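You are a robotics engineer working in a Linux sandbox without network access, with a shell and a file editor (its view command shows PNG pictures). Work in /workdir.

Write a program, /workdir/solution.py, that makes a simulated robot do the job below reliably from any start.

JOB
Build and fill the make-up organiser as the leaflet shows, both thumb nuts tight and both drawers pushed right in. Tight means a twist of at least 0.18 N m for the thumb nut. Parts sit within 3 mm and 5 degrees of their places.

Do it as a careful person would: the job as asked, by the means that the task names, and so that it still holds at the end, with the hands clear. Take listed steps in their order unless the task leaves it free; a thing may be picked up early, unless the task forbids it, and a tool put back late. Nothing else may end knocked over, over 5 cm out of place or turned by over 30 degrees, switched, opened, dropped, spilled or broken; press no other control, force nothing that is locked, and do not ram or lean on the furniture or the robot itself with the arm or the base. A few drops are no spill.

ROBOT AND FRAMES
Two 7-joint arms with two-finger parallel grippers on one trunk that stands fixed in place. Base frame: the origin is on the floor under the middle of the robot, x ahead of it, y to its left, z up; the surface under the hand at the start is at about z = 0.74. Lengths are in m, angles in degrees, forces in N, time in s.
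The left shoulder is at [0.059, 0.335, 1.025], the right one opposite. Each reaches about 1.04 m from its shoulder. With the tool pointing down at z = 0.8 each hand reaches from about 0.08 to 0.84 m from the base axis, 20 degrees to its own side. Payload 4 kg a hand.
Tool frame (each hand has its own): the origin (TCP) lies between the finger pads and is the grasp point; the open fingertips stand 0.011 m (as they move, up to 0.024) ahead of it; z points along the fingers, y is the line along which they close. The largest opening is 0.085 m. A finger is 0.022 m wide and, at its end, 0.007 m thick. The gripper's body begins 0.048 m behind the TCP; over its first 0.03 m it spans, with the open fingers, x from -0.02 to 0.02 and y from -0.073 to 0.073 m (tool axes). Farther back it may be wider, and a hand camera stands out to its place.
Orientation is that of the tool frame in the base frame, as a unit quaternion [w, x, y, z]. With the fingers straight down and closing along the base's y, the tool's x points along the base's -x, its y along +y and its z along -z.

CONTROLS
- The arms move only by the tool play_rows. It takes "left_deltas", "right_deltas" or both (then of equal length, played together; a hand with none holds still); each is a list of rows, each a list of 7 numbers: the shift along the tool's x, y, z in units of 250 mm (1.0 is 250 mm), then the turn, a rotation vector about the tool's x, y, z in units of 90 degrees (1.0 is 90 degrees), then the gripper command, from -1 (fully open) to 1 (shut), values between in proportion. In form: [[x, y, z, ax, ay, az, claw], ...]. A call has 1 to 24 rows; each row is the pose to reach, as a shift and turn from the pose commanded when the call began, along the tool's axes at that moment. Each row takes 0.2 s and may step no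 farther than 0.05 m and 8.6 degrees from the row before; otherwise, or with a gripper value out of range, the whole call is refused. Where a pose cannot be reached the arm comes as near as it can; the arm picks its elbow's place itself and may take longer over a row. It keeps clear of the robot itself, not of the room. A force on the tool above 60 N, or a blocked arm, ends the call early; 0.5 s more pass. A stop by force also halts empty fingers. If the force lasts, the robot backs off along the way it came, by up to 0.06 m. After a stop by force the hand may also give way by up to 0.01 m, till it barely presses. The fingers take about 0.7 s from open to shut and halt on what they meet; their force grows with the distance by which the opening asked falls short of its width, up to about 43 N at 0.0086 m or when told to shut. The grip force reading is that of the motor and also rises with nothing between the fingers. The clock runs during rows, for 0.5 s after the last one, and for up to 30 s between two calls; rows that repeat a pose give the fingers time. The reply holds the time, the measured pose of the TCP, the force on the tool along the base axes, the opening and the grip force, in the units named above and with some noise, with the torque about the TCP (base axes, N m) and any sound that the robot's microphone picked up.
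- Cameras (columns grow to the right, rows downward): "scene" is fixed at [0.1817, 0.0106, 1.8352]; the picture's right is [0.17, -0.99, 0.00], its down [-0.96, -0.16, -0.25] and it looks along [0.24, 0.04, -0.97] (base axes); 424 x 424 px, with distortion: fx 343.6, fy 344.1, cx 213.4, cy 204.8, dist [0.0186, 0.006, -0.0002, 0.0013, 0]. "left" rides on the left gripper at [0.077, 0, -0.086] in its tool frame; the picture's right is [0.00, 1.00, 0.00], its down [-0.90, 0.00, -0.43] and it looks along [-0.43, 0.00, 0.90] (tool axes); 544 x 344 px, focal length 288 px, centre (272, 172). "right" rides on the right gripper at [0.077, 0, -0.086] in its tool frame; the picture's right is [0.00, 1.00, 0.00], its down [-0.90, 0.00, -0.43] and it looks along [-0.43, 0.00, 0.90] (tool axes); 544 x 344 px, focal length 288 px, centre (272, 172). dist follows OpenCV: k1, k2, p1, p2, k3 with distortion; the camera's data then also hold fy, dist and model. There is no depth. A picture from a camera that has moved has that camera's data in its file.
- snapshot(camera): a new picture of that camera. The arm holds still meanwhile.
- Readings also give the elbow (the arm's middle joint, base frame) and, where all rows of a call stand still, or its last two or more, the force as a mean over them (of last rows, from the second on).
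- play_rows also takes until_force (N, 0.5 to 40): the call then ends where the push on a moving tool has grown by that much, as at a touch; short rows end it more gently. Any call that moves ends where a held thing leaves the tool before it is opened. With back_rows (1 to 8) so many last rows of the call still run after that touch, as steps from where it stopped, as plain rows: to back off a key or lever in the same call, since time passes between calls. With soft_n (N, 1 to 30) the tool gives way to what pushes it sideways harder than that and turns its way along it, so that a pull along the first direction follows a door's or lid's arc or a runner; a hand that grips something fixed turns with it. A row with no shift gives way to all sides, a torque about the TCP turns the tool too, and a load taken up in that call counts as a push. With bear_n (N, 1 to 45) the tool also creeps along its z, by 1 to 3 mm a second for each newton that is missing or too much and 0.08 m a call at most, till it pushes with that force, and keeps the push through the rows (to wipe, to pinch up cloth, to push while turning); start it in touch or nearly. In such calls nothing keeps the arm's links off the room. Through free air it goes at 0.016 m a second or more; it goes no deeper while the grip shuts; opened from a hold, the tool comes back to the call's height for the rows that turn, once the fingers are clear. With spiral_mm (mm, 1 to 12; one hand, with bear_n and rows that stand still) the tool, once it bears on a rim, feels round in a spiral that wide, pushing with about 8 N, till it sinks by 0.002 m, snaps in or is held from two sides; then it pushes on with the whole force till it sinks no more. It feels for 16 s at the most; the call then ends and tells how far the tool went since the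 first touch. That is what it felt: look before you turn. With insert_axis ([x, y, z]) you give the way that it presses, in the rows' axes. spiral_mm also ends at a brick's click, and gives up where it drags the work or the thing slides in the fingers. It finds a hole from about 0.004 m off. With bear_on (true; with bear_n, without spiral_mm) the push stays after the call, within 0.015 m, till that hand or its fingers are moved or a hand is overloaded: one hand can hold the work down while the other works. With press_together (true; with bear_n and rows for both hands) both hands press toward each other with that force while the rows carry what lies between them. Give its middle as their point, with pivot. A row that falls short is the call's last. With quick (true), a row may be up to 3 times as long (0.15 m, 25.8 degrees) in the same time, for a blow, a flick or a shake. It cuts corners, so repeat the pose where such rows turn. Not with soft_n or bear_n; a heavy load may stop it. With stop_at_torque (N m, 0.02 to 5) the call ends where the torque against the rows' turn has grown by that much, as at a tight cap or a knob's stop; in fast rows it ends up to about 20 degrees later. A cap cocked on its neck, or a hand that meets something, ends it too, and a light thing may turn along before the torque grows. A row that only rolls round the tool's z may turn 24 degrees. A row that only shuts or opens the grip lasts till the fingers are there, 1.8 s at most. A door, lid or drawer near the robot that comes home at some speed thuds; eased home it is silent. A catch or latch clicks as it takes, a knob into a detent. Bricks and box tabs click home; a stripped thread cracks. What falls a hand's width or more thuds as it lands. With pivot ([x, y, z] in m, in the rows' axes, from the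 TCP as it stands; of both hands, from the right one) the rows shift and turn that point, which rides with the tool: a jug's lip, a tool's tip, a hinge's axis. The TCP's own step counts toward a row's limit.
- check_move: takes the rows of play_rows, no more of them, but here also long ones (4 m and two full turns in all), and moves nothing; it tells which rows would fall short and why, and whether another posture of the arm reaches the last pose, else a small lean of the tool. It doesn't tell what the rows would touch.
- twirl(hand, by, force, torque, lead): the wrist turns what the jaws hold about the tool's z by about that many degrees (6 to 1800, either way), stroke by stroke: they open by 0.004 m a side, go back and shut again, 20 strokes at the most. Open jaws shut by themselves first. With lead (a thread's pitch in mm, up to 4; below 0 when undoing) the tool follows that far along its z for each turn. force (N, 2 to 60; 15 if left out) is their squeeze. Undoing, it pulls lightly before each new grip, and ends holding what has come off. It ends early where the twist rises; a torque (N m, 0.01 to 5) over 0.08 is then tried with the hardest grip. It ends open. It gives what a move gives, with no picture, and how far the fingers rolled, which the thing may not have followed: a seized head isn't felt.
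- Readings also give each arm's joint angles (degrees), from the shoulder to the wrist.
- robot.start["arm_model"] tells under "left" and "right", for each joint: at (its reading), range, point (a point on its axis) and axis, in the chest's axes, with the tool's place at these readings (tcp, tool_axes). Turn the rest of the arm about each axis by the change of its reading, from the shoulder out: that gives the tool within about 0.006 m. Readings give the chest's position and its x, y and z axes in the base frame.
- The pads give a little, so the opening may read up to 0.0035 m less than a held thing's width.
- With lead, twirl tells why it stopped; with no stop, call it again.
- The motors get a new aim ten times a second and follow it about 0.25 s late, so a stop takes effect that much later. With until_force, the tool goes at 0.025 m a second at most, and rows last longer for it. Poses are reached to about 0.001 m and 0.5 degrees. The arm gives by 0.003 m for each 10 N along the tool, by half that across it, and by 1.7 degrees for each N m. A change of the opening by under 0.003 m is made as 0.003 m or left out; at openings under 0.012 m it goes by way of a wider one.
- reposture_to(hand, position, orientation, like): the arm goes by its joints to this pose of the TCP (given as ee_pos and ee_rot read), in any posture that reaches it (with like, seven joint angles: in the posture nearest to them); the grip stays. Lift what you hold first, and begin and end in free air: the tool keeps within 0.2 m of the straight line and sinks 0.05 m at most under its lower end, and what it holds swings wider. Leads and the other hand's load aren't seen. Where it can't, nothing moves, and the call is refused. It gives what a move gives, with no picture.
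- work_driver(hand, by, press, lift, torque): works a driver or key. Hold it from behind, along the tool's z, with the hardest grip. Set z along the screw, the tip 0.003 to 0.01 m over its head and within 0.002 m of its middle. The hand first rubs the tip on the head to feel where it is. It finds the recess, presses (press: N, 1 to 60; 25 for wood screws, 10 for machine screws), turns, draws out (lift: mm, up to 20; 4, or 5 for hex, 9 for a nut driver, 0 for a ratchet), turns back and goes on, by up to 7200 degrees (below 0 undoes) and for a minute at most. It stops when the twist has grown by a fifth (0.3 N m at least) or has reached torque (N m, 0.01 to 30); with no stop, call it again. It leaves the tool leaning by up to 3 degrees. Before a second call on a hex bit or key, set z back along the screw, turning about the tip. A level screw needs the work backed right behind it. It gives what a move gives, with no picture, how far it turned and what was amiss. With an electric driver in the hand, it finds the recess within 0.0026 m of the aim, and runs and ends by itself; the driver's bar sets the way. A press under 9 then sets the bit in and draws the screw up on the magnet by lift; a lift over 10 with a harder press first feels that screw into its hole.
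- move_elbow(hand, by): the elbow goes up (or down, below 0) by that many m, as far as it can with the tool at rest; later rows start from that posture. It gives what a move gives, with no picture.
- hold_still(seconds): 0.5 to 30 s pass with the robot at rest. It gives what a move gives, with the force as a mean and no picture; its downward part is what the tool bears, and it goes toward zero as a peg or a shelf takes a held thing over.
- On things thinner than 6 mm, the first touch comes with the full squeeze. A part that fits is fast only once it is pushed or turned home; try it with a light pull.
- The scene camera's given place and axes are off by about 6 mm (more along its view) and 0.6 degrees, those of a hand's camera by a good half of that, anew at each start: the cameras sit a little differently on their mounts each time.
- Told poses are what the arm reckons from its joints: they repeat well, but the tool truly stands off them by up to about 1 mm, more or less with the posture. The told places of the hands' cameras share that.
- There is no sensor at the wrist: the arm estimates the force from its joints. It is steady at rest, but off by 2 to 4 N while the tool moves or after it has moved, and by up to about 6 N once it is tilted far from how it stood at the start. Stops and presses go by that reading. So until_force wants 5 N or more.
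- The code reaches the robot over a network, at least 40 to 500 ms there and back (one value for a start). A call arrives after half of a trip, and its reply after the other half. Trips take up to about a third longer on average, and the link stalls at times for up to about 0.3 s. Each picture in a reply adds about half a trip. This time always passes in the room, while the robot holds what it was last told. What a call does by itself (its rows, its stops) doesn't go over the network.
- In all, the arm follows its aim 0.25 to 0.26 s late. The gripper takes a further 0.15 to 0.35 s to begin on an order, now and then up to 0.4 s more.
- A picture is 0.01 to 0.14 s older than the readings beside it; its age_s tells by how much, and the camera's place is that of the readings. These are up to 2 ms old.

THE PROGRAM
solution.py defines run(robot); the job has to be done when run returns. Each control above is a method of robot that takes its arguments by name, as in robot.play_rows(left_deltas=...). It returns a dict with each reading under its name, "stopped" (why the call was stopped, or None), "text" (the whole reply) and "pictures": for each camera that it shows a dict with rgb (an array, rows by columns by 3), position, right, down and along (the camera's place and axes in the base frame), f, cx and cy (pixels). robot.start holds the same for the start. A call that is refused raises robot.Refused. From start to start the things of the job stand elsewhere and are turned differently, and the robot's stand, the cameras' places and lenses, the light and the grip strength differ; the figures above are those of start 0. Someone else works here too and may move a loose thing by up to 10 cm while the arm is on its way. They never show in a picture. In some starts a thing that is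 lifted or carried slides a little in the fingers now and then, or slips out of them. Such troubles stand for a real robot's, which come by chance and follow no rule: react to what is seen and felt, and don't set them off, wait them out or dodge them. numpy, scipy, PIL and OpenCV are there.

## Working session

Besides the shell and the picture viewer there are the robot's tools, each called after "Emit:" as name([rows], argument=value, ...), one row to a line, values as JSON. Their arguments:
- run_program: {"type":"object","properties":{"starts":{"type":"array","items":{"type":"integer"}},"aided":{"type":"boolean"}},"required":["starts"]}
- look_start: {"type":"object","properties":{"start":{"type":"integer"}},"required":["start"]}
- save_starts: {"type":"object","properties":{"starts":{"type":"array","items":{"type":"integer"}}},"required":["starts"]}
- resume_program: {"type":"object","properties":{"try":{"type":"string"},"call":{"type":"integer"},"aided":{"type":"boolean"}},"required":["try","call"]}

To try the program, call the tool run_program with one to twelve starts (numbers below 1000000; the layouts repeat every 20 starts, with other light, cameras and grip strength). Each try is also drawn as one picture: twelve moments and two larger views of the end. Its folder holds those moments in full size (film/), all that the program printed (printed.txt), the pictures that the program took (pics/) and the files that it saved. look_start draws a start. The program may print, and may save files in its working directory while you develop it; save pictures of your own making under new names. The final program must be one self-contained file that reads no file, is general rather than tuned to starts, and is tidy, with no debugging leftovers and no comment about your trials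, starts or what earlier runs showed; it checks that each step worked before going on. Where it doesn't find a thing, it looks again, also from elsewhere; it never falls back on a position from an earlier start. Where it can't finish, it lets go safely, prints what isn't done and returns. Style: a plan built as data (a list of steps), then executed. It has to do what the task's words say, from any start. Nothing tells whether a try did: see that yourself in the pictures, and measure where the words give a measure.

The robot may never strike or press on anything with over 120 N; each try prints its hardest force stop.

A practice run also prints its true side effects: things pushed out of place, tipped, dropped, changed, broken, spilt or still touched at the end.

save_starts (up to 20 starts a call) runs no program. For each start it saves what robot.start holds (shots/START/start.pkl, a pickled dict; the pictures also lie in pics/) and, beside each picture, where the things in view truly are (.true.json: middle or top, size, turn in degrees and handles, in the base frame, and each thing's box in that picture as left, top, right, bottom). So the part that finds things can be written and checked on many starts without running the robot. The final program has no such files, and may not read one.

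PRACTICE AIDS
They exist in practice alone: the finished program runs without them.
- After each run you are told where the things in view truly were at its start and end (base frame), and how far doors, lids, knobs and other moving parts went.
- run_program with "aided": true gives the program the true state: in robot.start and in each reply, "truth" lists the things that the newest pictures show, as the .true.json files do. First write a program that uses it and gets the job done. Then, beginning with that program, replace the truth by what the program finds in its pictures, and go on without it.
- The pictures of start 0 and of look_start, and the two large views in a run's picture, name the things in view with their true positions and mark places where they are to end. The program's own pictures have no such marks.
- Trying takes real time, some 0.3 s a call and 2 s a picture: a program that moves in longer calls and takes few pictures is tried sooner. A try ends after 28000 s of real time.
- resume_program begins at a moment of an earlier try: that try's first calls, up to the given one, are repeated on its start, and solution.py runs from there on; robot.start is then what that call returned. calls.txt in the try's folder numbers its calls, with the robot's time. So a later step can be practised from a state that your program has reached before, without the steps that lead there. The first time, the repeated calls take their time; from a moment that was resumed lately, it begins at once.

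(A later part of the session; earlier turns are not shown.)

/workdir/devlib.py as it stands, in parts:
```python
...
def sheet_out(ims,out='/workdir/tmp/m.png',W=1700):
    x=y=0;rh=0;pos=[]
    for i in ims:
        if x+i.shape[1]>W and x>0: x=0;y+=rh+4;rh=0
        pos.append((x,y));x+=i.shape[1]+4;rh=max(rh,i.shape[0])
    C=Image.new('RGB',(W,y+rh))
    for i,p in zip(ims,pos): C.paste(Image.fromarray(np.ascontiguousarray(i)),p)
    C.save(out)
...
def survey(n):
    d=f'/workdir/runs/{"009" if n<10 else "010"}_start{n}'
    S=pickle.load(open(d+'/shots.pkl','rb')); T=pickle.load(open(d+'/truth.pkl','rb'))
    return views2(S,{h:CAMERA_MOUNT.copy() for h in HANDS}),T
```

```bash
cd /workdir && cat src/c_shapes.py src/d_fit.py
```

```text
# ---------------------------------------------------------------- the parts (sizes in mm)

class Shape:
    """A part as boxes that it fills, and as points on the edges that show in pictures."""

    def __init__(self, boxes, lines=(), rings=(), rods=()):
        self.boxes = np.array(boxes, float).reshape(-1, 3, 2) * MM
        self.low, self.high = self.boxes[:, :, 0].min(0), self.boxes[:, :, 1].max(0)
        self.rods = list(rods)
        self.lines = list(lines)
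        points, tangents, groups = [np.zeros((0, 3))], [np.zeros((0, 3))], [np.zeros(0, int)]
        for start, end in self.lines:
            start, end = np.array(start, float), np.array(end, float)
            length = np.linalg.norm(end - start)
            count = int(np.clip(length / 2, 2, 12 + length / 8))
            along = np.linspace(1.4, length - 1.4, count) / length
            points.append(start + along[:, None] * (end - start))
            tangents.append(np.tile((end - start) / length, (count, 1)))
            groups.append(np.full(count, len(groups)))
        for centre, axis, radius in rings:
            first, second = np.eye(3)[(axis + 1) % 3], np.eye(3)[(axis + 2) % 3]
            count = 4 * int(np.clip(radius, 3, 20))
            angle = (np.arange(count)[:, None] + 0.5) * 2 * np.pi / count
            points.append(centre + radius * (np.cos(angle) * first + np.sin(angle) * second))
            tangents.append(np.cos(angle) * second - np.sin(angle) * first)
            groups.append(100 + 8 * len(groups) + np.arange(count) * 4 // count)
        self.points = np.vstack(points) * MM
        self.tangents = np.vstack(tangents)
        self.groups = np.concatenate(groups)

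    def edges(self, eye):
        """Edge points, their directions and the edge that each is on, with the rods' outlines from `eye`."""
        points, tangents, groups = [self.points], [self.tangents], [self.groups]
        for index, (start, end, radius) in enumerate(self.rods):
            start, end = np.array(start) * MM, np.array(end) * MM
            axis = unit(end - start)
            toward = (eye - start) - (eye - start) @ axis * axis
            lean = radius * MM / max(np.linalg.norm(toward), 1e-6)
            if lean > 0.4:
                continue
            spine = start + np.linspace(0.12, 0.88, 8)[:, None] * (end - start)
            for side in (-1, 1):
                out = lean * unit(toward) + side * np.sqrt(1 - lean ** 2) * np.cross(axis, unit(toward))
                points.append(spine + radius * MM * out)
                tangents.append(np.tile(axis, (8, 1)))
                groups.append(np.full(8, 2000 + 4 * index + side))
        return np.vstack(points), np.vstack(tangents), np.concatenate(groups)

    def surface(self, pitch=0.006):
        """Points all over the part's boxes."""
        clouds = []
        for box in self.boxes:
            axes = [np.linspace(low, high, max(2, int(np.ceil((high - low) / pitch)) + 1)) for low, high in box]
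            cloud = np.stack(np.meshgrid(*axes), -1).reshape(-1, 3)
            clouds.append(cloud[((cloud == box[:, 0]) | (cloud == box[:, 1])).any(1)])
        return np.vstack(clouds)


def span(middle, width):
    return middle - width / 2, middle + width / 2


def loop(corners):
    return list(zip(corners, corners[1:] + corners[:1]))


def level_loop(x, y, width, depth, z, inset=0.0):
    """The four sides of a level rectangle, less `inset` at each rounded corner."""
    (x0, x1), (y0, y1) = span(x, width), span(y, depth)
    return ([((x0 + inset, side, z), (x1 - inset, side, z)) for side in (y0, y1)]
            + [((side, y0 + inset, z), (side, y1 - inset, z)) for side in (x0, x1)])


def sheet(outline, axis, thickness):
    """The edges of a sheet that stands across `axis`, cut to an outline of (along, z) corners."""
    def place(corner, across):
        return (across, *corner) if axis == 0 else (corner[0], across, corner[1])
    faces = [[place(corner, side * thickness / 2) for corner in outline] for side in (-1, 1)]
    return loop(faces[0]) + loop(faces[1]) + list(zip(*faces))


def round_boxes(centre, axis, radius, extent):
    """Three boxes that fill most of a cylinder."""
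    boxes = []
    for angle in np.radians((20, 45, 70)):
        box = [extent] * 3
        box[(axis + 1) % 3] = span(centre[(axis + 1) % 3], 2 * radius * np.cos(angle))
        box[(axis + 2) % 3] = span(centre[(axis + 2) % 3], 2 * radius * np.sin(angle))
        boxes.append(box)
    return boxes


SHEET = 5.0
WALL_X = (-129.0, -43.0, 43.0, 129.0)
TAB_Y = (-35.0, 30.0)
TAB_DEPTH = 7.0
DECK_Y = -31.0
DECK_Z = 40.0
DIVIDER_Y, MIRROR_Y = 8.0, 52.0
WALL_TOP = 75.0
STUD_X, STUD_TOP = 152.0, 57.0
WELL_X = (-27.0, 0.0, 27.0)
BASE_TOP = 16.0
SLOT = (5.5, 20.5)
WELL = 19.4
DRAWER = (79.0, 58.0, 38.0)
KNOB_Z, KNOB_LENGTH = 20.0, 15.0
CUP = (78.0, 36.0, 98.0)
LIPSTICK = (18.0, 18.0, 82.0)
NUT_RADIUS, NUT_HEIGHT = 13.3, 13.0


def base_shape():
    lines = level_loop(0, 0, 340, 140, 0)
    for x in WALL_X:
        for y in TAB_Y:
            lines += level_loop(x, y, *SLOT, 0)
    for x in WELL_X:
        lines += level_loop(x, DECK_Y, WELL, WELL, 0)
    boxes, rods = [[(-170, 170), (-70, 70), (-8, 0)]], []
    for x in (-STUD_X, STUD_X):
        boxes += round_boxes((x, DECK_Y, 0), 2, 8, (0, DECK_Z)) + [[span(x, 4), span(DECK_Y, 4), (DECK_Z, STUD_TOP)]]
        rods += [((x, DECK_Y, 4), (x, DECK_Y, DECK_Z), 7.8), ((x, DECK_Y, 46), (x, DECK_Y, STUD_TOP - 1), 2.9)]
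    return Shape(boxes, lines, rods=rods)


def wall_shape():
    front, step, rear, low, top, notch = -60, -2, 62, DECK_Z, WALL_TOP, WALL_TOP / 2
    outline = [(front, 0)]
    for y in TAB_Y:
        outline += [(y - 10, 0), (y - 10, -TAB_DEPTH), (y + 10, -TAB_DEPTH), (y + 10, 0)]
    outline += [(rear, 0), (rear, top)]
    for y in (MIRROR_Y, DIVIDER_Y):
        outline += [(y + 2.85, top), (y + 2.85, notch), (y - 2.85, notch), (y - 2.85, top)]
    outline += [(step, top), (step, low), (DECK_Y + 10, low), (DECK_Y + 10, low + 4.6),
                (DECK_Y - 10, low + 4.6), (DECK_Y - 10, low), (front, low)]
    pieces = [((front, rear), (0, notch)), ((front, step), (notch, low)), (span(DECK_Y, 20), (low, low + 4.6)),
              ((step, DIVIDER_Y - 3), (notch, top)), ((DIVIDER_Y + 3, MIRROR_Y - 3), (notch, top)),
              ((MIRROR_Y + 3, rear), (notch, top))] + [(span(y, 20), (-TAB_DEPTH, 0)) for y in TAB_Y]
    return Shape([[span(0, SHEET), y, z] for y, z in pieces], sheet(outline, 0, SHEET))


def panel_shape(disc):
    top, notch = WALL_TOP, WALL_TOP / 2
    outline, cuts = [(-142, top), (-142, 0)], [-142]
    for x in WALL_X:
        outline += [(x - 3, 0), (x - 3, notch), (x + 3, notch), (x + 3, 0)]
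        cuts += [x - 3, x + 3]
    outline += [(142, 0), (142, top)]
    cuts += [142]
    across = span(0, SHEET)
    boxes = [[(-142, 142), across, (notch, top)]] + [[x, across, (0, notch)] for x in zip(cuts[::2], cuts[1::2])]
    rings = []
    if disc:
        boxes += round_boxes((0, 0, 123), 1, 55, across)
        rings = [((0, y, 123), 1, 55.0) for y in across]
    return Shape(boxes, sheet(outline, 1, SHEET), rings)


def deck_shape():
    lines = level_loop(0, 0, 336, 57, SHEET)
    for x in WALL_X:
        lines += level_loop(x, 0, *SLOT, SHEET)
    for x in WELL_X:
        lines += level_loop(x, 0, WELL, WELL, SHEET)
    for x in (-STUD_X, STUD_X):
        lines += level_loop(x, 0, 6.6, 6.6, SHEET)
    return Shape([[(-168, 168), (-28.5, 28.5), (0, SHEET)]], lines)


def tub_shape(size, side, knob):
    width, depth, height = size
    rim = height - 0.6
    lines = level_loop(0, 0, width, depth, rim, 4) + level_loop(0, 0, width - 2 * side, depth - 2 * side, rim, 3)
    lines += level_loop(0, 0, width, depth, 0.6, 4)
    boxes = [[span(0, width), span(0, depth), (0, side)]]
    for sign in (-1, 1):
        boxes += [[span(sign * (width - side) / 2, side), span(0, depth), (0, height)],
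                  [span(0, width), span(sign * (depth - side) / 2, side), (0, height)]]
    rods = []
    if knob:
        ends = (-depth / 2 - KNOB_LENGTH, -depth / 2)
        boxes += round_boxes((0, 0, KNOB_Z), 1, 7, ends)
        rods = [((0, ends[0], KNOB_Z), (0, ends[1], KNOB_Z), 7.3)]
    return Shape(boxes, lines, rods=rods)


def lipstick_shape():
    width, _, height = LIPSTICK
    half = width / 2
    lines = level_loop(0, 0, width, width, height, 1) + level_loop(0, 0, width, width, 0, 1)
    lines += [((x, y, 0), (x, y, height)) for x in (0.3 - half, half - 0.3) for y in (0.3 - half, half - 0.3)]
    return Shape([[span(0, width - 0.6), span(0, width - 0.6), (0, height)]], lines)


def nut_shape():
    rings = [((0, 0, NUT_HEIGHT), 2, NUT_RADIUS), ((0, 0, NUT_HEIGHT), 2, 2.8)]
    return Shape(round_boxes((0, 0, 0), 2, NUT_RADIUS, (0, NUT_HEIGHT)), rings=rings)


def fingertip(gap):
    """How far (m) the fingertips stand ahead of the TCP at this opening."""
    return 0.0243 - 0.05715 + np.sqrt(0.05715 ** 2 - (gap / 2 - 0.0057) ** 2)


def gripper_shape(gap):
    half, tip = gap / MM / 2, fingertip(gap) / MM
    boxes = [[(-20, 20), (-40, 40), (-80, -48)], [(-40, 40), (-45, 45), (-220, -78)],
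             [(40, 92), (-48, 48), (-125, -92)]]
    for side in (-1, 1):
        for x, y, z in (((-11, 11), (half, half + 7.5), (tip - 38, tip)),
                        ((-8, 8), (half + 7, half + 14), (tip - 38, tip - 7)),
                        ((-14, 14), (half + 1, half + 25), (tip - 60, tip - 37)),
                        ((-20, 20), (max(half - 16, 3), half + 16), (-75, tip - 40)),
                        ((-14, 14), (half + 20, half / 2 + 53), (-80, tip - 47))):
            boxes.append([x, sorted((side * y[0], side * y[1])), z])
    return Shape(boxes)


SHAPES = {"base": base_shape(), "wall": wall_shape(), "mirror": panel_shape(True), "divider": panel_shape(False),
          "deck": deck_shape(), "nut": nut_shape(), "drawer": tub_shape(DRAWER, 2.5, True),
          "cup": tub_shape(CUP, 2.5, False), "lipstick": lipstick_shape()}


class Thing:
    """A part and its pose: in the base frame, or in the tool's frame while a hand holds it."""

    def __init__(self, kind, pose, colour=None, shape=None):
        self.kind, self.pose, self.colour = kind, pose, colour
        self.shape = shape or SHAPES[kind]
        self.holder = None

    def placed(self, tools):
        return tools[self.holder] @ self.pose if self.holder else self.pose


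# ---------------------------------------------------------------- fitting parts to pictures

class View:
    """A hand camera's picture, with the poses and openings of both hands when it was taken."""

    def __init__(self, picture, hand, tools, gaps, mounts):
        self.hand, self.tools, self.gaps, self.mounts = hand, tools, gaps, mounts
        self.rgb = np.asarray(picture["rgb"], np.float32)
        self.smooth = cv2.GaussianBlur(self.rgb, (0, 0), 0.7)
        self.focal = picture["f"]
        self.centre = np.array([picture["cx"], picture["cy"]]) - 0.5
        self.size = np.array(self.rgb.shape[1::-1])
        self.error = np.eye(4)
        self.grippers = {name: gripper_shape(gaps[name]) for name in HANDS}

    def camera(self, thing=None):
        """The camera's pose; the arm's own error doesn't count for what this hand holds."""
        riding = thing is not None and thing.holder == self.hand
        return self.tools[self.hand] @ (np.eye(4) if riding else self.error) @ self.mounts[self.hand]

    def pixels(self, local):
        return self.focal * local[..., :2] / np.maximum(local[..., 2:], 1e-4) + self.centre

    def project(self, points):
        return self.pixels(apply(inv(self.camera()), points))

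    def inside(self, pixels, margin=3):
        return ((pixels >= margin) & (pixels < self.size - 1 - margin)).all(-1)

    def hidden(self, points, eye, things, thing=None):
        """Which of the points lie behind a gripper or one of the things."""
        hidden = np.zeros(len(points), bool)
        blockers = [(other.placed(self.tools), other.shape, -0.0002 if other is thing else 0.0004) for other in things]
        blockers += [(self.tools[name], self.grippers[name], 0.0008 if name == self.hand else 0.01) for name in HANDS]
        for pose, shape, grow in blockers:
            back = inv(pose)
            start = apply(back, points)
            ray = apply(back, eye) - start
            ray[np.abs(ray) < 1e-9] = 1e-9
            near = ~hidden & crosses(start, ray, np.stack([shape.low, shape.high], 1)[None], grow)
            hidden[near] = crosses(start[near], ray[near], shape.boxes, grow)
        return hidden


def crosses(start, ray, boxes, grow):
    """Whether each ray meets any of the boxes between its start and nine tenths of its length."""
    first = (boxes[None, :, :, 0] - grow - start[:, None]) / ray[:, None]
    second = (boxes[None, :, :, 1] + grow - start[:, None]) / ray[:, None]
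    enter, leave = np.minimum(first, second).max(2), np.maximum(first, second).min(2)
    return ((leave > np.maximum(enter, 0.008)) & (enter < 0.9)).any(1)


def sample(image, pixels):
    shape = pixels.shape[:-1]
    flatted = pixels.reshape(-1, 2).astype(np.float32)
    padded = np.vstack([flatted, np.zeros((-len(flatted) % 256 + 256, 2), np.float32)]).reshape(-1, 256, 2)
    values = cv2.remap(image, padded, None, cv2.INTER_LINEAR, borderMode=cv2.BORDER_REPLICATE)
    return values.reshape(-1, *image.shape[2:])[:len(flatted)].reshape(*shape, *image.shape[2:])


class Sighting:
    """The edge points of one thing that one view should show, and where the picture has them."""

    def __init__(self, thing, view, scene):
        self.thing, self.view = thing, view
        pose, camera = thing.placed(view.tools), view.camera(thing)
        self.points, self.tangents, self.groups = thing.shape.edges(apply(inv(pose), camera[:3, 3]))
        self.project()
        self.keep(view.inside(self.pixels, 4) & (self.local[:, 2] > 0.03) & (self.stretch > 0.25))
        scene = [thing] + [other for other in scene if other is not thing]
        self.keep(~view.hidden(apply(pose, self.points), camera[:3, 3], scene, thing))
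        self.keep(~self.crowded())

    def keep(self, mask):
        self.points, self.tangents, self.groups = self.points[mask], self.tangents[mask], self.groups[mask]
        self.project()

    def project(self):
        view = self.view
        self.relative = inv(view.camera(self.thing)) @ self.thing.placed(view.tools)
        self.local = apply(self.relative, self.points)
        self.pixels = view.pixels(self.local)
        along = view.pixels(self.local + 1e-4 * self.tangents @ self.relative[:3, :3].T) - self.pixels
        self.stretch = np.linalg.norm(along, axis=1) * self.local[:, 2] / view.focal / 1e-4
        self.along = unit(along)
        self.normals = self.along[:, ::-1] * (1, -1)

    def crowded(self):
        """Points with another edge so close beside them that the two blur into one."""
        step = self.pixels[None] - self.pixels[:, None]
        across = np.abs(np.einsum("ijk,ik->ij", step, self.normals))
        beside = np.abs(np.einsum("ijk,ik->ij", step, self.along)) < 7
        parallel = np.abs(self.along @ self.along.T) > 0.95
        return ((across > 0.35) & (across < 2.6) & beside & parallel & (self.groups[:, None] != self.groups)).any(1)

    def search(self, radius):
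        """Look along each point's normal for the likeliest edge within `radius` pixels."""
        offsets = np.arange(-radius - 1, radius + 1.01, 0.5)
        grid = (self.pixels[:, None, None] + offsets[None, :, None, None] * self.normals[:, None, None]
                + np.array([-1.0, 0, 1.0])[None, None, :, None] * self.along[:, None, None])
        profile = sample(self.view.smooth, grid).mean(2)
        contrast = (np.linalg.norm(profile[:, 2:] - profile[:, :-2], axis=2)
                    / np.sqrt(np.linalg.norm(profile[:, 1:-1], axis=2) + 40))
        middle, before, after = contrast[:, 1:-1], contrast[:, :-2], contrast[:, 2:]
        peaks = (middle >= before) & (middle > after) & (middle > 0.3)
        merit = peaks * np.sqrt(middle) * np.exp(-0.5 * (offsets[2:-2] / (0.7 * radius)) ** 2)
        best = (np.arange(len(merit)), merit.argmax(1))
        bend = np.minimum(before[best] + after[best] - 2 * middle[best], -1e-6)
        found = offsets[2:-2][best[1]] + 0.25 * (before[best] - after[best]) / bend
        self.strength = np.where(peaks[best], np.minimum(middle[best] / 1.2, 1.0), 0.0)
        self.found = self.pixels + np.where(peaks[best], found, 0)[:, None] * self.normals

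    def misses(self):
        self.project()
        return ((self.found - self.pixels) * self.normals).sum(1)

    def slopes(self, origin):
        """How each point's picture moves along its normal with a twist in the frame `origin` (camera axes)."""
        depth = self.local[:, 2]
        gradient = self.view.focal / depth[:, None] * np.c_[self.normals, -(self.normals * self.local[:, :2]).sum(1) / depth]
        gradient, points = gradient @ origin[:3, :3], apply(inv(origin), self.local)
        return np.hstack([gradient, np.cross(points, gradient)])


def spread(x, y, z, about_x, about_y, about_z):
    """Standard deviations of a pose, given in mm and degrees."""
    return np.r_[np.array([x, y, z]) * MM, np.radians([about_x, about_y, about_z])]


STANDING = spread(20, 20, 1.0, 0.15, 0.15, 20)
ARM_ERROR = spread(0.3, 0.3, 0.3, 0.04, 0.04, 0.04)
MOUNT_ERROR = spread(3, 3, 3, 0.4, 0.4, 0.4)
FIXED = spread(0.001, 0.001, 0.001, 0.0001, 0.0001, 0.0001)


def fit(freedom, views, scene, radii=(5, 3, 2, 1.5), calibrate=False, priors=None):
    """Move things (thing: standard deviations) till their edges lie on those in the views.

    The last view is taken as true, the others may be off by the arm's error. With `calibrate`
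    the cameras' mounts move too. Gives for each thing the share of its edge points that were found.
    """
    things = list(freedom)
    hands = sorted({view.hand for view in views}) if calibrate else []
    mounts = views[0].mounts
    for view in views:
        view.error = np.eye(4)
    loose = views if calibrate else views[:-1]
    blocks = things + loose + hands
    origins = [(priors or {}).get(thing, thing.pose) for thing in things] + [np.eye(4)] * len(loose) + [CAMERA_MOUNT] * len(hands)
    stiffness = np.concatenate([freedom[thing] for thing in things] + [ARM_ERROR] * len(loose) + [MOUNT_ERROR] * len(hands)) ** -2.0
    for radius in radii:
        sightings = [Sighting(thing, view, scene) for thing in things for view in views]
        sightings = [sighting for sighting in sightings if len(sighting.points)]
        for sighting in sightings:
            sighting.search(radius)
        for scale in radius * np.array([1.0, 0.6, 0.4, 0.3]):
            poses = [thing.pose for thing in things] + [view.error for view in loose] + [mounts[hand] for hand in hands]
            normal = np.diag(stiffness)
            pull = -stiffness * np.concatenate([to_vector(inv(origin) @ pose) for origin, pose in zip(origins, poses)])
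            for sighting in sightings:
                thing, view, misses = sighting.thing, sighting.view, sighting.misses()
                columns = {blocks.index(thing): sighting.slopes(sighting.relative)}
                if view in loose and thing.holder != view.hand:
                    columns[blocks.index(view)] = -sighting.slopes(inv(mounts[view.hand]))
                if calibrate:
                    columns[blocks.index(view.hand)] = -sighting.slopes(np.eye(4))
                weights = sighting.strength / (1 + (misses / scale) ** 2) ** 2
                weights /= 0.3 ** 2 + 0.12 ** 2 * np.bincount(sighting.groups, weights)[sighting.groups]
                slopes = np.hstack(list(columns.values()))
                index = np.concatenate([np.arange(6 * block, 6 * block + 6) for block in columns])
                normal[np.ix_(index, index)] += slopes.T @ (slopes * weights[:, None])
                pull[index] += slopes.T @ (weights * misses)
            steps = [from_vector(step) for step in np.linalg.solve(normal, pull).reshape(-1, 6)]
            for block, step in zip(blocks, steps):
                if isinstance(block, Thing):
                    block.pose = block.pose @ step
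                elif isinstance(block, View):
                    block.error = block.error @ step
                else:
                    mounts[block] = mounts[block] @ step
    shares = {}
    for thing in things:
        hits = [(np.abs(s.misses()) < 1.0) & (s.strength > 0) for s in sightings if s.thing is thing]
        hits = np.concatenate(hits + [np.zeros(0)])
        shares[thing] = hits.sum() / max(len(hits), 15)
    return shares
```

```bash
cd /workdir && cat src/e_rig.py exp_lib.py devlib.py x1.py x3.py
```

```text
# ---------------------------------------------------------------- moving the robot

class Trouble(Exception):
    """A step didn't go as it should."""


class Rig:
    """The robot's newest readings, its arms and the calibration of the hand cameras."""

    def __init__(self, robot):
        self.robot = robot
        self.readings = robot.start
        self.mounts = {hand: CAMERA_MOUNT.copy() for hand in HANDS}
        self.arms = {hand: Arm(self, hand) for hand in HANDS}

    def call(self, control, **arguments):
        try:
            self.readings = getattr(self.robot, control)(**arguments)
        except self.robot.Refused as refusal:
            raise Trouble(f"{control} was refused: {refusal}")
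        return self.readings

    def tools(self):
        return {hand: arm.pose() for hand, arm in self.arms.items()}

    def look(self, hand):
        """A picture of that hand's camera, once the arm is at rest."""
        self.call("hold_still", seconds=0.5)
        picture = self.robot.snapshot(camera=hand)["pictures"][hand]
        axes = Rotation.from_matrix(np.array([picture["right"], picture["down"], picture["along"]]).T)
        tool = frame(picture["position"], axes.as_matrix()) @ inv(CAMERA_MOUNT)
        self.arms[hand].note_pictured(tool)
        gaps = {name: arm.gap() for name, arm in self.arms.items()}
        return View(picture, hand, {**self.tools(), hand: tool}, gaps, self.mounts)


class Arm:
    """One arm. Poses are those of the TCP, in the frame in which its camera's places are told."""

    def __init__(self, rig, hand):
        self.rig, self.hand = rig, hand
        self.kinematics = Kinematics(rig.robot.start, hand)
        self.offset = np.zeros(3)
        self.aim = self.told()
        self.claw = -1.0
        self.load = None

    def reading(self, name):
        return self.rig.readings[f"{self.hand}_{name}"]

    def told(self):
        w, x, y, z = self.reading("ee_rot")
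        return frame(self.reading("ee_pos"), Rotation.from_quat([x, y, z, w]).as_matrix())

    def pose(self):
        return shift(*self.offset) @ self.told()

    def aimed(self):
        return shift(*self.offset) @ self.aim

    def gap(self):
        return self.reading("finger_gap")

    def force(self):
        return np.array(self.reading("ft_force"))

    def note_pictured(self, tool):
        self.offset = tool[:3, 3] - self.told()[:3, 3]

    def play(self, poses, free=True, **options):
        """Play poses as rows. Gives why the call was stopped, if it was."""
        poses = [shift(*-self.offset) @ pose for pose in poses]
        while poses:
            count = min(len(poses), 20)
            steps = [to_vector(inv(self.aim) @ pose) for pose in poses[:count]]
            rows = [[float(value) for value in (*step[:3] / 0.25, *step[3:] / (np.pi / 2), self.claw)] for step in steps]
            stopped = self.rig.call("play_rows", **{self.hand + "_deltas": rows}, **options)["stopped"]
            self.aim, poses = poses[count - 1], poses[count:]
            distance, angle = apart(self.aim, self.told())
            short = free and (distance > 0.004 or angle > 2)
            if stopped or short:
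                self.aim = self.told()
                return stopped or "it fell short"
        return None

    def line(self, target, pace=0.04, **options):
        """Go straight to a pose, by at most `pace` m a row."""
        start = self.aimed()
        step = to_vector(inv(start) @ target)
        count = max(1, int(np.ceil(max(np.linalg.norm(step[:3]) / pace, np.degrees(np.linalg.norm(step[3:])) / 7.5))))
        return self.play([start @ from_vector(step * row / count) for row in range(1, count + 1)], **options)

    def go(self, target, pace=0.04):
        """Go straight to a pose through free air."""
        stopped = self.line(target, pace)
        if stopped:
            raise Trouble(f"the {self.hand} arm didn't get where it should: {stopped}")

    def swing(self, target):
        """Go to a pose by the joints, ending with the elbow up."""
        joints, _ = self.kinematics.solve(target)
        joints[6] = np.clip(joints[6], -170, 170)
        told = shift(*-self.offset) @ target
        x, y, z, w = Rotation.from_matrix(told[:3, :3]).as_quat()
        stopped = self.rig.call("reposture_to", hand=self.hand, position=told[:3, 3].tolist(),
                                orientation=[float(w), float(x), float(y), float(z)], like=joints.tolist())["stopped"]
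        self.aim = told if apart(told, self.told())[0] < 0.003 else self.told()
        if stopped:
            raise Trouble(f"the {self.hand} arm didn't get where it should: {stopped}")

    def jaws(self, gap):
        self.claw = float(np.clip(1 - 2 * gap / OPENING, -1, 1))
        return self.play([self.aimed()], free=False)

import pickle, time
def tool(p,yaw=0,pitch=0,roll=0): return frame(p,rot('z',yaw)@rot('y',-pitch)@rot('x',roll))@DOWN
def eye(target,dist,yaw,pitch,roll=0):
    T=tool((0,0,0),yaw,pitch,roll); C=T@CAMERA_MOUNT
    T[:3,3]=np.array(target)-C[:3,2]*dist-C[:3,3]
    return T
SHOTS=[]
def snap(rig,h,tag=''):
    v=rig.look(h)
    SHOTS.append(dict(rgb=v.rgb.astype(np.uint8),f=v.focal,cx=v.centre[0]+.5,cy=v.centre[1]+.5,hand=h,tools=v.tools,gaps=v.gaps,tag=tag,offset=rig.arms[h].offset.copy(),joints=rig.arms[h].reading('joint angles')))
    return v
def show(a,tag=''):
    print(tag,a.rig.readings['clock'],'p',np.round(a.pose()[:3,3]*1000,1),'aim-p',np.round((a.aimed()[:3,3]-a.pose()[:3,3])*1000,1),'F',a.reading('ft_force'),'M',a.reading('wrist_torque'),'gap',a.gap(),a.reading('finger_force'),notes(a.rig))
def notes(rig): return [l for l in rig.readings['text'].split('\n') if not l.startswith(('left_','right_','chest','clock','left joints','right joints'))]
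def save(): pickle.dump(SHOTS,open('shots.pkl','wb'))
def start0(robot):
    rig=Rig(robot)
    rig.mounts['left']=CAMERA_MOUNT@from_vector([-.000604,-.000449,-.006878,*np.radians([-.003,.258,-.029])])
    rig.mounts['right']=CAMERA_MOUNT@from_vector([-.001233,.002277,-.008516,*np.radians([-.035,-.149,-.042])])
    return rig
def md(T): v=to_vector(T); return np.round(np.r_[v[:3]*1000,np.degrees(v[3:])],2)
def rel(a,target,tag=''):
    print('  ',tag,a.rig.readings['clock'],'err',md(inv(target)@a.pose()),'F',a.reading('ft_force'),'M',a.reading('wrist_torque'),'gap',a.gap(),[n for n in notes(a.rig) if n.strip()])
np.set_printoptions(suppress=True,linewidth=200)
def F(*a,**k): return [round(float(x),2) for x in fit(*a,**k).values()]
def pick(rig,h,w,G,scene,pre,up=.09,lift=.13,sq=0,free=spread(3,3,.5,.3,.5,2)):
    A=rig.arms[h]; A.jaws(pre)
    A.swing(shift(0,0,up)@w.pose@G)
    v=snap(rig,h,'pre'+w.kind)
    print(w.kind,F({w:free},[v],scene,radii=(4,3,2,1.5)),md(w.pose))
    A.go(w.pose@G,0.02); rel(A,w.pose@G,'at')
    A.jaws(sq); rel(A,w.pose@G,'closed')
    w.holder=h; w.pose=inv(A.pose())@w.pose
    print('   in hand by seen',md(G@w.pose))
    A.go(shift(0,0,lift)@A.aimed())
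    v=snap(rig,h,'held'); rel(A,A.aimed(),'lifted')
    print('   in hand fit',F({w:spread(1,1,1,.5,.5,.5)},[v],scene,radii=(4,3,2,1.5)),md(G@w.pose))
def put(rig,h,w,G,base,place,scene,depth,opening,up=.13,spiral=True,release=True):
    A=rig.arms[h]
    goal=lambda: base.pose@place@inv(w.pose)
    A.swing(shift(0,0,up)@goal())
    A.go(shift(0,0,depth+.015)@goal())
    v=snap(rig,h,'over')
    print('   base',F({base:spread(3,3,.3,.05,.05,2)},[v],scene,radii=(3,2,1.5)),md(base.pose))
    print('   in hand fit',F({w:spread(1,1,1,.5,.5,.5)},[v],scene,radii=(3,2,1.5)),md(G@w.pose))
    A.go(shift(0,0,depth+.003)@goal(),0.005); rel(A,goal(),'above')
    A.line(shift(0,0,-.002)@goal(),0.003,free=False,until_force=5); rel(A,goal(),'down')
    snap(rig,h,'down')
    if spiral and (A.pose()[2,3]-goal()[2,3])>0.002:
        A.play([A.aimed()]*3,free=False,bear_n=8,spiral_mm=2,insert_axis=list(-A.aimed()[2,:3])); rel(A,goal(),'spiral')
        A.aim=A.told()
        A.line(shift(0,0,goal()[2,3]-A.aimed()[2,3]-.002)@A.aimed(),0.003,free=False,until_force=5); rel(A,goal(),'down')
    if not release: return goal()
    A.jaws(opening); rel(A,goal(),'open')
    w.holder=None; w.pose=base.pose@place
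    A.go(shift(0,0,.12)@A.aimed())
    v=snap(rig,h,'after')
    print('   base',F({base:spread(3,3,.3,.05,.05,2),w:spread(2,2,3,2,3,1)},[v],scene,radii=(3,2,1.5)),md(base.pose),md(inv(base.pose@place)@w.pose))
def built(base,n):
    P=[('wall',shift(x*MM)) for x in WALL_X]+[('mirror',shift(0,MIRROR_Y*MM)),('divider',shift(0,DIVIDER_Y*MM)),('deck',shift(0,DECK_Y*MM,DECK_Z*MM))]
    return [base]+[Thing(k,base.pose@p) for k,p in P[:n]]
import glob,pickle,sys,time
from PIL import Image
for f in sorted(glob.glob('/workdir/src/[a-y]_*.py')): exec(compile(open(f).read(),f,'exec'),globals())
np.set_printoptions(precision=3,suppress=True,linewidth=180)
def quat_R(q): return Rotation.from_quat([q[1],q[2],q[3],q[0]]).as_matrix()
def load(run): return pickle.load(open(glob.glob(f'/workdir/runs/{run}*')[0]+'/shots.pkl','rb'))
def camT(p):
    return frame(p['position'],Rotation.from_matrix(np.array([p['right'],p['down'],p['along']]).T).as_matrix())
def toolT(r,h): return frame(r[h+'_ee_pos'],quat_R(r[h+'_ee_rot']))
def told_mounts(S):
    M={}
    for h in HANDS:
        v=[to_vector(inv(CAMERA_MOUNT)@inv(toolT(s['read'],h))@camT(s)) for s in S if s['hand']==h]
        if v: M[h]=CAMERA_MOUNT@from_vector(np.mean(v,0))
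    return M
def mkviews(S,M,mounts):
    V=[]
    for s in S:
        h=s['hand']
        if h+'_ee_pos' in s['read']:
            tools={k:toolT(s['read'],k) for k in HANDS}; gaps={k:s['read'][k+'_finger_gap'] for k in HANDS}
        else:
            tools={k:shift(0,0,3) for k in HANDS}; gaps={k:0.085 for k in HANDS}
        tools[h]=camT(s)@inv(M[h]); V.append(View(s,h,tools,gaps,mounts))
    return V
def mmdeg(T): v=to_vector(T); return np.r_[v[:3]*1000,np.degrees(v[3:])]
def draw(view,things,scene=(),z=3,crop=True,found=True):
    im=cv2.resize(view.rgb.astype(np.uint8),None,fx=z,fy=z,interpolation=cv2.INTER_CUBIC); allp=[]
    for t in things:
        s=Sighting(t,view,list(scene)+[o for o in things if o not in scene])
        if not len(s.points): continue
        s.search(2); m=s.misses(); allp.append(s.pixels)
        for p,a,e,st in zip(s.pixels,s.along,m,s.strength):
            c=(0,255,0) if st>0 and abs(e)<0.5 else (255,255,0) if st>0 and abs(e)<1 else (255,0,0)
            p0=((p-a*0.7+.5)*z-.5)*16;p1=((p+a*0.7+.5)*z-.5)*16
            cv2.line(im,tuple(int(x) for x in p0),tuple(int(x) for x in p1),c,1,cv2.LINE_AA,4)
    if crop and allp:
        P=np.vstack(allp); lo=np.maximum(P.min(0)-15,0).astype(int)*z; hi=(P.max(0)+15).astype(int)*z
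        im=im[lo[1]:hi[1],lo[0]:hi[0]]
    return im[::-1,::-1]
def sheet_out(ims,out='/workdir/tmp/m.png',W=1700):
    x=y=0;rh=0;pos=[]
    for i in ims:
        if x+i.shape[1]>W and x>0: x=0;y+=rh+4;rh=0
        pos.append((x,y));x+=i.shape[1]+4;rh=max(rh,i.shape[0])
    C=Image.new('RGB',(W,y+rh))
    for i,p in zip(ims,pos): C.paste(Image.fromarray(np.ascontiguousarray(i)),p)
    C.save(out)
def views2(S,mounts): return [View(s,s['hand'],s['tools'],s['gaps'],mounts) for s in S]
def per_line(thing,views,scene=(),radius=2,only=None,minn=8):
    acc={}
    for v in views:
        s=Sighting(thing,v,list(scene))
        if not len(s.points): continue
        s.search(radius); m=s.misses(); J=s.slopes(s.relative)[:,:3]
        for g,j,e,st in zip(s.groups,J,m,s.strength):
            if st>0.5: acc.setdefault(g,[]).append(np.r_[j*MM,e])
    out={}
    for g in sorted(acc):
        a=np.array(acc[g])
        if len(a)<minn: continue
        w=np.ones(len(a))
        for k in range(8):
            x=np.linalg.solve((a[:,:3]*w[:,None]).T@a[:,:3]+np.eye(3)*0.02*len(a),(a[:,:3]*w[:,None]).T@a[:,3]); r=a[:,3]-a[:,:3]@x; w=1/(1+(r/0.5)**2)
        ln=thing.shape.lines[g-1] if g-1<len(thing.shape.lines) else g
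        out[g]=(ln,x,len(a),np.median(np.abs(r)))
    return out
def report(out):
    for g,(ln,x,n,r) in out.items():
        print(g,(str(np.round(ln[0],1))+str(np.round(ln[1],1))).replace(' ',',').replace(',,',',').replace(',,',',') if not np.isscalar(ln) else '',np.round(x,2),n,'%.2f'%r)
def survey(n):
    d=f'/workdir/runs/{"009" if n<10 else "010"}_start{n}'
    S=pickle.load(open(d+'/shots.pkl','rb')); T=pickle.load(open(d+'/truth.pkl','rb'))
    return views2(S,{h:CAMERA_MOUNT.copy() for h in HANDS}),T
def run(robot):
    rig=start0(robot); L=rig.arms['left']; R=rig.arms['right']
    base=Thing('base',flat(.5152,.151,.756,-72.35))
    walls=[Thing('wall',flat(x,y,.755,-92.1)@shift(0,-.001)) for x,y in((.5244,.3916),(.5259,.4333),(.5275,.4758),(.529,.5177))]
    scene=[base]+walls
    G=shift(0,.030,.080)@turn('z',-90)@DOWN
    for k,(w,x) in enumerate(zip(walls,WALL_X[::-1])):
        L.jaws(.025)
        L.swing(shift(0,0,.09)@w.pose@G)
        v=snap(rig,'left','prewall')
        print('wall',k,list(fit({w:spread(3,3,.5,.3,.5,2)},[v],scene,radii=(3,2,1.5)).values()),md(w.pose))
        L.go(w.pose@G,0.02); rel(L,w.pose@G,'at')
        L.jaws(0); rel(L,w.pose@G,'closed')
        v=snap(rig,'left','held')
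        g=to_vector(inv(L.pose())@w.pose); w.holder='left'; w.pose=inv(L.pose())@w.pose
        print('   in hand by seen',md(G@w.pose))
        L.go(shift(0,0,.13)@L.aimed())
        v=snap(rig,'left','held')
        print('   in hand fit',list(fit({w:spread(1,1,1,.5,.5,.5)},[v],scene,radii=(3,2,1.5)).values()),md(G@w.pose))
        goal=lambda: base.pose@shift(x*MM)@inv(w.pose)
        L.swing(shift(0,0,.13)@goal())
        L.go(shift(0,0,.025)@goal())
        v=snap(rig,'left','over')
        print('   base',list(fit({base:spread(3,3,.3,.05,.05,2)},[v],scene,radii=(3,2,1.5)).values()),md(base.pose))
        print('   in hand fit',list(fit({w:spread(1,1,1,.5,.5,.5)},[v],scene,radii=(3,2,1.5)).values()),md(G@w.pose))
        L.go(shift(0,0,.010)@goal(),0.005); rel(L,goal(),'above')
        print('  ',L.line(shift(0,0,-.002)@goal(),0.002,free=False,until_force=5)); rel(L,goal(),'down')
        snap(rig,'left','down')
        if (inv(goal())@L.pose())[2,3]<-0.003:
            print('  ',L.play([L.aimed()]*3,free=False,bear_n=8,spiral_mm=2)); rel(L,goal(),'spiral')
            L.aim=L.told()
        L.jaws(.02); rel(L,goal(),'open')
        w.holder=None; w.pose=base.pose@shift(x*MM)
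        L.go(shift(0,0,.12)@L.aimed())
        v=snap(rig,'left','after')
        print('   base',list(fit({base:spread(3,3,.3,.05,.05,2),w:spread(2,2,3,2,3,1)},[v],scene,radii=(3,2,1.5)).values()),md(base.pose),md(inv(base.pose)@w.pose))
    save()
def run(robot):
    rig=Rig(robot)
    truth={}
    for h,s in (('left',1),('right',-1)):
        A=rig.arms[h]
        A.go(shift(0,0,1.13-A.aimed()[2,3])@A.aimed())
        A.swing(eye((.34,s*.5,.74),.48,180,-25.5))
    for h,s,ys in (('left',1,(.48,.12)),('right',-1,(-.40,-.08))):
        A=rig.arms[h]
        for x,y in ((.34,ys[0]),(.34,ys[1]),(.60,ys[1]),(.60,ys[0])):
            A.swing(eye((x,y,.74),.48,180,-25.5))
            snap(rig,h,'survey')
            for t in robot.snapshot(camera=h)['truth']: truth[t['name'],tuple(t['centre'])]=t
        A.swing(eye((.34,s*.5,.74),.48,180,-25.5))
    pickle.dump(list(truth.values()),open('truth.pkl','wb'))
    save()
```

```bash
cd /workdir && ls runs runs/009_start0 runs/009_start0/pics start0/pics shots/0 shots/0/pics 2>/dev/null; cat summ.py; python summ.py | head -50
```

```text
runs:
002_start0
003_start0
004_start0
005_start0
006_start0
007_start0
008_start0
009_start0
009_start1
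009_start2
009_start3
009_start4
009_start5
009_start6
009_start7
009_start8
009_start9
010_start10
010_start11
010_start12
010_start13
010_start14
010_start15
010_start16
010_start17
010_start18
010_start19

runs/009_start0:
calls.txt
film
film.png
pics
printed.txt
shots.pkl
solution.py
truth.pkl

runs/009_start0/pics:
000_left.json
000_left.png
000_right.json
000_right.png
000_scene.json
000_scene.png
009_left.json
009_left.png
010_left.json
010_left.png
014_left.json
014_left.png
015_left.json
015_left.png
019_left.json
019_left.png
020_left.json
020_left.png
024_left.json
024_left.png
025_left.json
025_left.png
030_right.json
030_right.png
031_right.json
031_right.png
035_right.json
035_right.png
036_right.json
036_right.png
040_right.json
040_right.png
041_right.json
041_right.png
044_right.json
044_right.png
046_right.json
046_right.png

shots/0:
pics
start.pkl

shots/0/pics:
000_left.json
000_left.png
000_left.true.json
000_right.json
000_right.png
000_right.true.json
000_scene.json
000_scene.png
000_scene.true.json

start0/pics:
000_left.json
000_left.png
000_right.json
000_right.png
000_scene.json
000_scene.png
import json,glob,pickle
for s in range(20):
    T={}
    for c in ['scene','left','right']:
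        for t in json.load(open(f'shots/{s}/pics/000_{c}.true.json'))['things']:
            T[(t['name'],tuple(t['centre']))]=t
    st=pickle.load(open(f'shots/{s}/start.pkl','rb'))
    out={}
    for k in sorted(T):
        t=T[k]
        out.setdefault(t['name'].split()[-1],[]).append('%d,%d/%d'%(t['centre'][0]*1000,t['centre'][1]*1000,t['yaw']))
    out['panel']=[out['panel'][0],out['panel'][1]]
    print(s,' '.join(k+':'+' '.join(v) for k,v in out.items() if k not in('divider',)), 'z0',t['foot_top_z'][0])
    print('    L',st['left_ee_pos'],st['left_ee_rot'],'R',st['right_ee_pos'],st['right_ee_rot'],'ch',st['chest position'],st['chest axes'][0], 'f',st['pictures']['left']['f'],st['pictures']['left']['rgb'].shape, list(st['pictures']['left'].keys())[7:])
0 cup:581,-343/154 682,-169/88 board:322,130/-89 lipstick:415,-219/-77 442,-344/-57 485,-287/-112 panel:397,-127/174 525,393/-92 base:516,152/-72 drawer:305,366/-179 341,492/-13 nut:292,-223/-7 z0 0.74
    L [0.5015, 0.2087, 1.0177] [0.0, -0.001, 1.0, 0.0] R [0.5311, -0.3336, 0.9989] [0.001, 0.0, 1.0, 0.0] ch [0.0, -0.0001, 1.0249] [1.0, 0.0004, 0.0] f 288.3 (344, 544, 3) ['age_s', 'rgb']
1 cup:437,-275/-94 639,-262/-158 board:395,110/-85 lipstick:448,-342/-86 549,-286/-87 582,-354/-108 panel:513,-188/176 588,328/-118 base:599,84/105 drawer:412,506/-35 453,369/-154 nut:378,-237/46 z0 0.74
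    L [0.4405, 0.1298, 1.0475] [0.0, 0.0, 1.0, 0.0] R [0.4592, -0.2916, 1.069] [0.001, 0.0, 1.0, 0.0] ch [0.0002, -0.0001, 1.0249] [1.0, 0.0004, 0.0] f 288.3 (344, 544, 3) ['age_s', 'rgb']
2 cup:514,-288/-27 702,-270/-32 board:335,126/-89 lipstick:367,-343/-64 410,-241/-86 489,-359/-86 panel:500,-197/-180 631,476/-81 base:532,52/-90 drawer:357,433/150 496,343/-49 nut:343,-238/-25 z0 0.74
    L [0.4418, 0.1281, 1.0474] [0.0, 0.0, 1.0, 0.0] R [0.5344, -0.3289, 0.9895] [0.0, -0.001, 1.0, 0.0] ch [-0.0, -0.0002, 1.0247] [1.0, 0.0004, 0.0] f 288.3 (344, 544, 3) ['age_s', 'rgb']
3 cup:402,-458/-68 616,-385/-137 board:381,-64/-92 lipstick:422,-362/-58 489,-362/-96 538,-394/-70 panel:570,-299/-180 591,342/-72 base:594,-19/-104 drawer:462,319/-110 574,494/-147 nut:367,-324/-106 z0 0.74
    L [0.5434, -0.008, 1.0896] [0.0, -0.001, 1.0, 0.0] R [0.5448, -0.4048, 1.0053] [0.001, -0.001, 1.0, -0.002] ch [0.0, 0.0, 1.0249] [1.0, 0.0004, 0.0] f 288.3 (344, 544, 3) ['age_s', 'rgb']
4 cup:454,-241/-32 576,-219/-165 board:298,187/-88 lipstick:231,-169/-114 329,-233/-52 376,-182/-93 panel:439,-90/-175 562,555/-77 base:469,204/-83 drawer:319,444/-85 337,660/44 nut:429,-149/4 z0 0.74
    L [0.5011, 0.2879, 1.0669] [-0.001, -0.001, 1.0, -0.001] R [0.4213, -0.1836, 1.0843] [0.0, 0.0, 1.0, 0.0] ch [-0.0, -0.0002, 1.0249] [1.0, 0.0, 0.0] f 288.3 (344, 544, 3) ['age_s', 'rgb']
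5 cup:721,-321/37 817,-223/118 board:450,185/-95 lipstick:428,-182/-90 521,-201/-64 669,-187/-104 panel:656,-103/176 622,585/-87 base:649,168/-68 drawer:473,571/-92 504,459/-87 nut:587,-193/49 z0 0.74
    L [0.5099, 0.1889, 1.0223] [0.001, 0.0, 1.0, 0.0] R [0.4846, -0.2463, 1.0511] [0.0, 0.0, 1.0, 0.0] ch [0.0002, -0.0, 1.0248] [1.0, 0.0004, 0.0] f 288.3 (344, 544, 3) ['age_s', 'rgb']
6 cup:505,-419/-24 771,-318/-121 board:516,115/-97 lipstick:513,-288/-70 591,-213/-104 613,-296/-68 panel:639,-148/173 633,364/-99 base:686,127/-82 drawer:510,447/-15 590,605/-150 nut:661,-231/114 z0 0.74
    L [0.4488, 0.1006, 1.0332] [0.0, 0.0, 1.0, 0.0] R [0.4181, -0.1918, 1.0782] [0.001, 0.0, 1.0, 0.001] ch [-0.0, -0.0, 1.0247] [1.0, 0.0, 0.0] f 288.3 (344, 544, 3) ['age_s', 'rgb']
7 cup:382,-548/81 495,-506/29 board:320,-20/-78 lipstick:271,-409/-52 404,-399/-99 477,-411/-108 panel:413,-293/177 483,274/-110 base:488,0/93 drawer:321,382/147 343,228/85 nut:616,-334/163 z0 0.74
    L [0.3743, 0.0401, 1.0264] [0.001, 0.0, 1.0, 0.0] R [0.4812, -0.4226, 1.0055] [0.001, -0.001, 1.0, 0.0] ch [-0.0001, -0.0001, 1.0249] [1.0, 0.0004, 0.0] f 288.3 (344, 544, 3) ['age_s', 'rgb']
8 cup:416,-341/177 575,-341/-66 board:432,19/-91 lipstick:453,-414/-87 496,-328/-101 514,-286/-100 panel:557,-233/179 587,317/-102 base:597,68/-103 drawer:422,268/-125 452,448/-159 nut:435,-288/8 z0 0.74
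    L [0.5383, 0.0735, 1.0726] [0.001, -0.002, 1.0, -0.001] R [0.4688, -0.2746, 1.082] [0.0, 0.0, 1.0, 0.0] ch [0.0001, -0.0, 1.0249] [1.0, 0.0004, 0.0] f 288.3 (344, 544, 3) ['age_s', 'rgb']
9 cup:456,-468/26 687,-276/-29 board:349,90/-87 lipstick:446,-254/-100 482,-310/-85 536,-373/-95 panel:525,-196/-179 556,425/-83 base:514,72/-99 drawer:428,401/113 535,518/78 nut:313,-180/58 z0 0.74
    L [0.5387, 0.0724, 1.0533] [0.0, -0.002, 1.0, -0.001] R [0.4605, -0.2888, 1.0411] [0.0, 0.0, 1.0, 0.0] ch [0.0, -0.0001, 1.0248] [1.0, 0.0004, 0.0] f 288.3 (344, 544, 3) ['age_s', 'rgb']
10 cup:423,-332/178 566,-238/51 board:397,192/-91 lipstick:369,-154/-56 509,-338/-111 572,-307/-94 panel:545,-159/-180 621,382/-90 base:574,106/-93 drawer:496,389/-109 610,616/-54 nut:419,-229/-75 z0 0.74
    L [0.4451, 0.1156, 1.0516] [0.0, 0.0, 1.0, -0.001] R [0.5141, -0.3594, 1.0111] [0.001, -0.001, 1.0, 0.0] ch [-0.0, -0.0, 1.0249] [1.0, 0.0, 0.0] f 288.3 (344, 544, 3) ['age_s', 'rgb']
11 cup:637,-299/127 730,-173/164 board:297,176/-89 lipstick:349,-268/-72 377,-183/-85 423,-305/-77 panel:476,-118/-177 492,398/-92 base:474,161/-95 drawer:336,439/179 515,650/158 nut:275,-45/130 z0 0.74
    L [0.4342, 0.151, 1.0868] [0.0, 0.0, 1.0, 0.0] R [0.5007, -0.2118, 0.9988] [0.001, 0.0, 1.0, 0.001] ch [0.0001, -0.0001, 1.0248] [1.0, 0.0004, 0.0] f 288.3 (344, 544, 3) ['age_s', 'rgb']
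12 cup:457,75/-45 552,-228/-130 board:339,132/-95 lipstick:403,-175/-71 437,-237/-87 449,-168/-88 panel:574,-115/175 633,535/-84 base:596,194/-89 drawer:413,376/123 600,634/-176 nut:350,-172/-14 z0 0.74
    L [0.4544, 0.2983, 1.0463] [0.001, -0.001, 1.0, -0.001] R [0.5147, -0.1741, 1.0089] [0.0, 0.0, 1.0, 0.0] ch [-0.0001, 0.0001, 1.0249] [1.0, 0.0004, 0.0] f 288.3 (344, 544, 3) ['age_s', 'rgb']
13 cup:540,-394/-93 544,-263/126 board:345,131/-93 lipstick:408,-338/-73 439,-212/-101 442,-297/-62 panel:500,-147/-180 570,494/-58 base:517,116/-83 drawer:350,422/-9 433,615/-120 nut:321,-155/128 z0 0.74
    L [0.4228, 0.1809, 1.0874] [0.0, -0.001, 1.0, 0.0] R [0.4759, -0.2626, 1.0149] [0.0, 0.0, 1.0, -0.001] ch [-0.0, -0.0, 1.0247] [1.0, 0.0004, 0.0] f 288.3 (344, 544, 3) ['age_s', 'rgb']
14 cup:544,-349/72 827,-123/19 board:413,83/-87 lipstick:452,-261/-113 577,-254/-118 621,-354/-83 panel:554,-184/176 607,368/-106 base:582,89/-89 drawer:417,523/46 464,391/22 nut:623,-257/125 z0 0.74
    L [0.4267, 0.1716, 1.0944] [0.0, -0.001, 1.0, 0.0] R [0.4631, -0.2845, 1.0325] [0.0, 0.0, 1.0, 0.0] ch [-0.0002, -0.0003, 1.0248] [1.0, 0.0004, 0.0] f 288.3 (344, 544, 3) ['age_s', 'rgb']
15 cup:561,-514/20 837,-502/110 board:451,-35/-83 lipstick:433,-390/-53 465,-337/-66 503,-369/-83 panel:602,-302/-180 700,335/-65 base:668,-37/85 drawer:474,433/-76 531,284/-103 nut:591,-386/-24 z0 0.74
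    L [0.3764, 0.0092, 1.0232] [0.001, 0.0, 1.0, 0.0] R [0.436, -0.3251, 1.057] [0.001, 0.0, 1.0, 0.0] ch [-0.0001, -0.0, 1.0247] [1.0, 0.0004, 0.0] f 288.3 (344, 544, 3) ['age_s', 'rgb']
16 cup:391,-476/94 710,-303/99 board:413,67/-92 lipstick:510,-283/-67 542,-384/-82 559,-318/-73 panel:504,-212/-180 652,300/-93 base:559,81/-95 drawer:391,362/161 457,477/-56 nut:327,-215/175 z0 0.74
    L [0.5131, 0.1787, 1.0017] [0.0, -0.001, 1.0, 0.0] R [0.4845, -0.2462, 1.0537] [0.001, 0.0, 1.0, 0.0] ch [0.0001, 0.0003, 1.0247] [1.0, 0.0004, 0.0] f 288.3 (344, 544, 3) ['age_s', 'rgb']
17 cup:389,-549/-3 556,-438/-73 board:250,36/-92 lipstick:267,-304/-58 400,-325/-74 465,-427/-122 panel:343,-238/173 487,439/-73 base:461,42/-93 drawer:284,300/101 332,429/-102 nut:271,-379/180 z0 0.74
    L [0.3762, -0.0157, 0.9948] [0.0, -0.001, 1.0, 0.0] R [0.425, -0.4769, 1.0872] [0.0, 0.001, 1.0, 0.0] ch [-0.0, 0.0001, 1.0249] [1.0, 0.0, 0.0] f 288.3 (344, 544, 3) ['age_s', 'rgb']
18 cup:601,-327/-78 691,51/81 board:442,38/-90 lipstick:381,-304/-76 545,-362/-120 555,-403/-75 panel:508,-240/173 666,434/-89 base:568,33/-93 drawer:432,462/18 504,314/-85 nut:441,-317/70 z0 0.74
    L [0.4501, 0.096, 1.0563] [0.001, -0.002, 1.0, -0.001] R [0.4487, -0.3066, 1.0372] [0.001, 0.0, 1.0, 0.0] ch [0.0, -0.0, 1.0248] [1.0, 0.0004, 0.0] f 288.3 (344, 544, 3) ['age_s', 'rgb']
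19 cup:654,-361/-139 688,-263/-118 board:417,101/-94 lipstick:385,-215/-104 435,-218/-61 560,-274/-66 panel:537,-153/177 616,503/-69 base:614,147/-102 drawer:415,358/-9 504,503/-88 nut:362,-157/110 z0 0.74
    L [0.5054, 0.1992, 1.0255] [0.001, -0.001, 1.0, 0.0] R [0.5037, -0.2048, 1.0001] [0.001, 0.0, 1.0, 0.001] ch [-0.0001, -0.0001, 1.0248] [1.0, 0.0004, 0.0] f 288.3 (344, 544, 3) ['age_s', 'rgb']
```

View /workdir/start0/pics/000_scene.png

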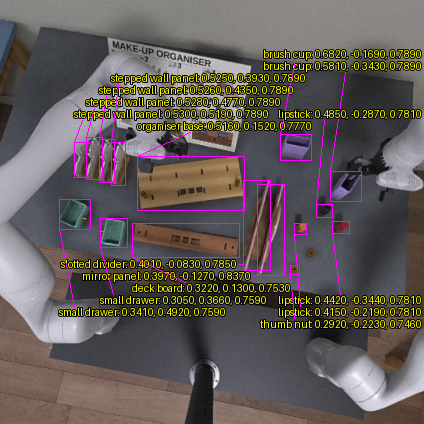

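```bash
cd /workdir && cat > t8.py <<'EOF'
from devlib import *
n=int(sys.argv[1])
V,T=survey(n)
sheet_out([v.rgb.astype(np.uint8)[::-1,::-1] for v in [V[3],V[2],V[6],V[7],V[0],V[1],V[5],V[4]]],W=2200)
for t in T[:3]: print(t)
EOF
python t8.py 7
```

```text
{'name': 'organiser base', 'centre': [0.488, 0.0, 0.777], 'size': [0.34, 0.14, 0.073], 'yaw': 93.0, 'tilt': 0, 'foot_top_z': [0.74, 0.813]}
{'name': 'stepped wall panel', 'centre': [0.525, 0.392, 0.789], 'size': [0.005, 0.122, 0.082], 'yaw': -110.0, 'tilt': 0, 'foot_top_z': [0.748, 0.83]}
{'name': 'stepped wall panel', 'centre': [0.511, 0.353, 0.789], 'size': [0.005, 0.122, 0.082], 'yaw': -110.0, 'tilt': 0, 'foot_top_z': [0.748, 0.83]}
```

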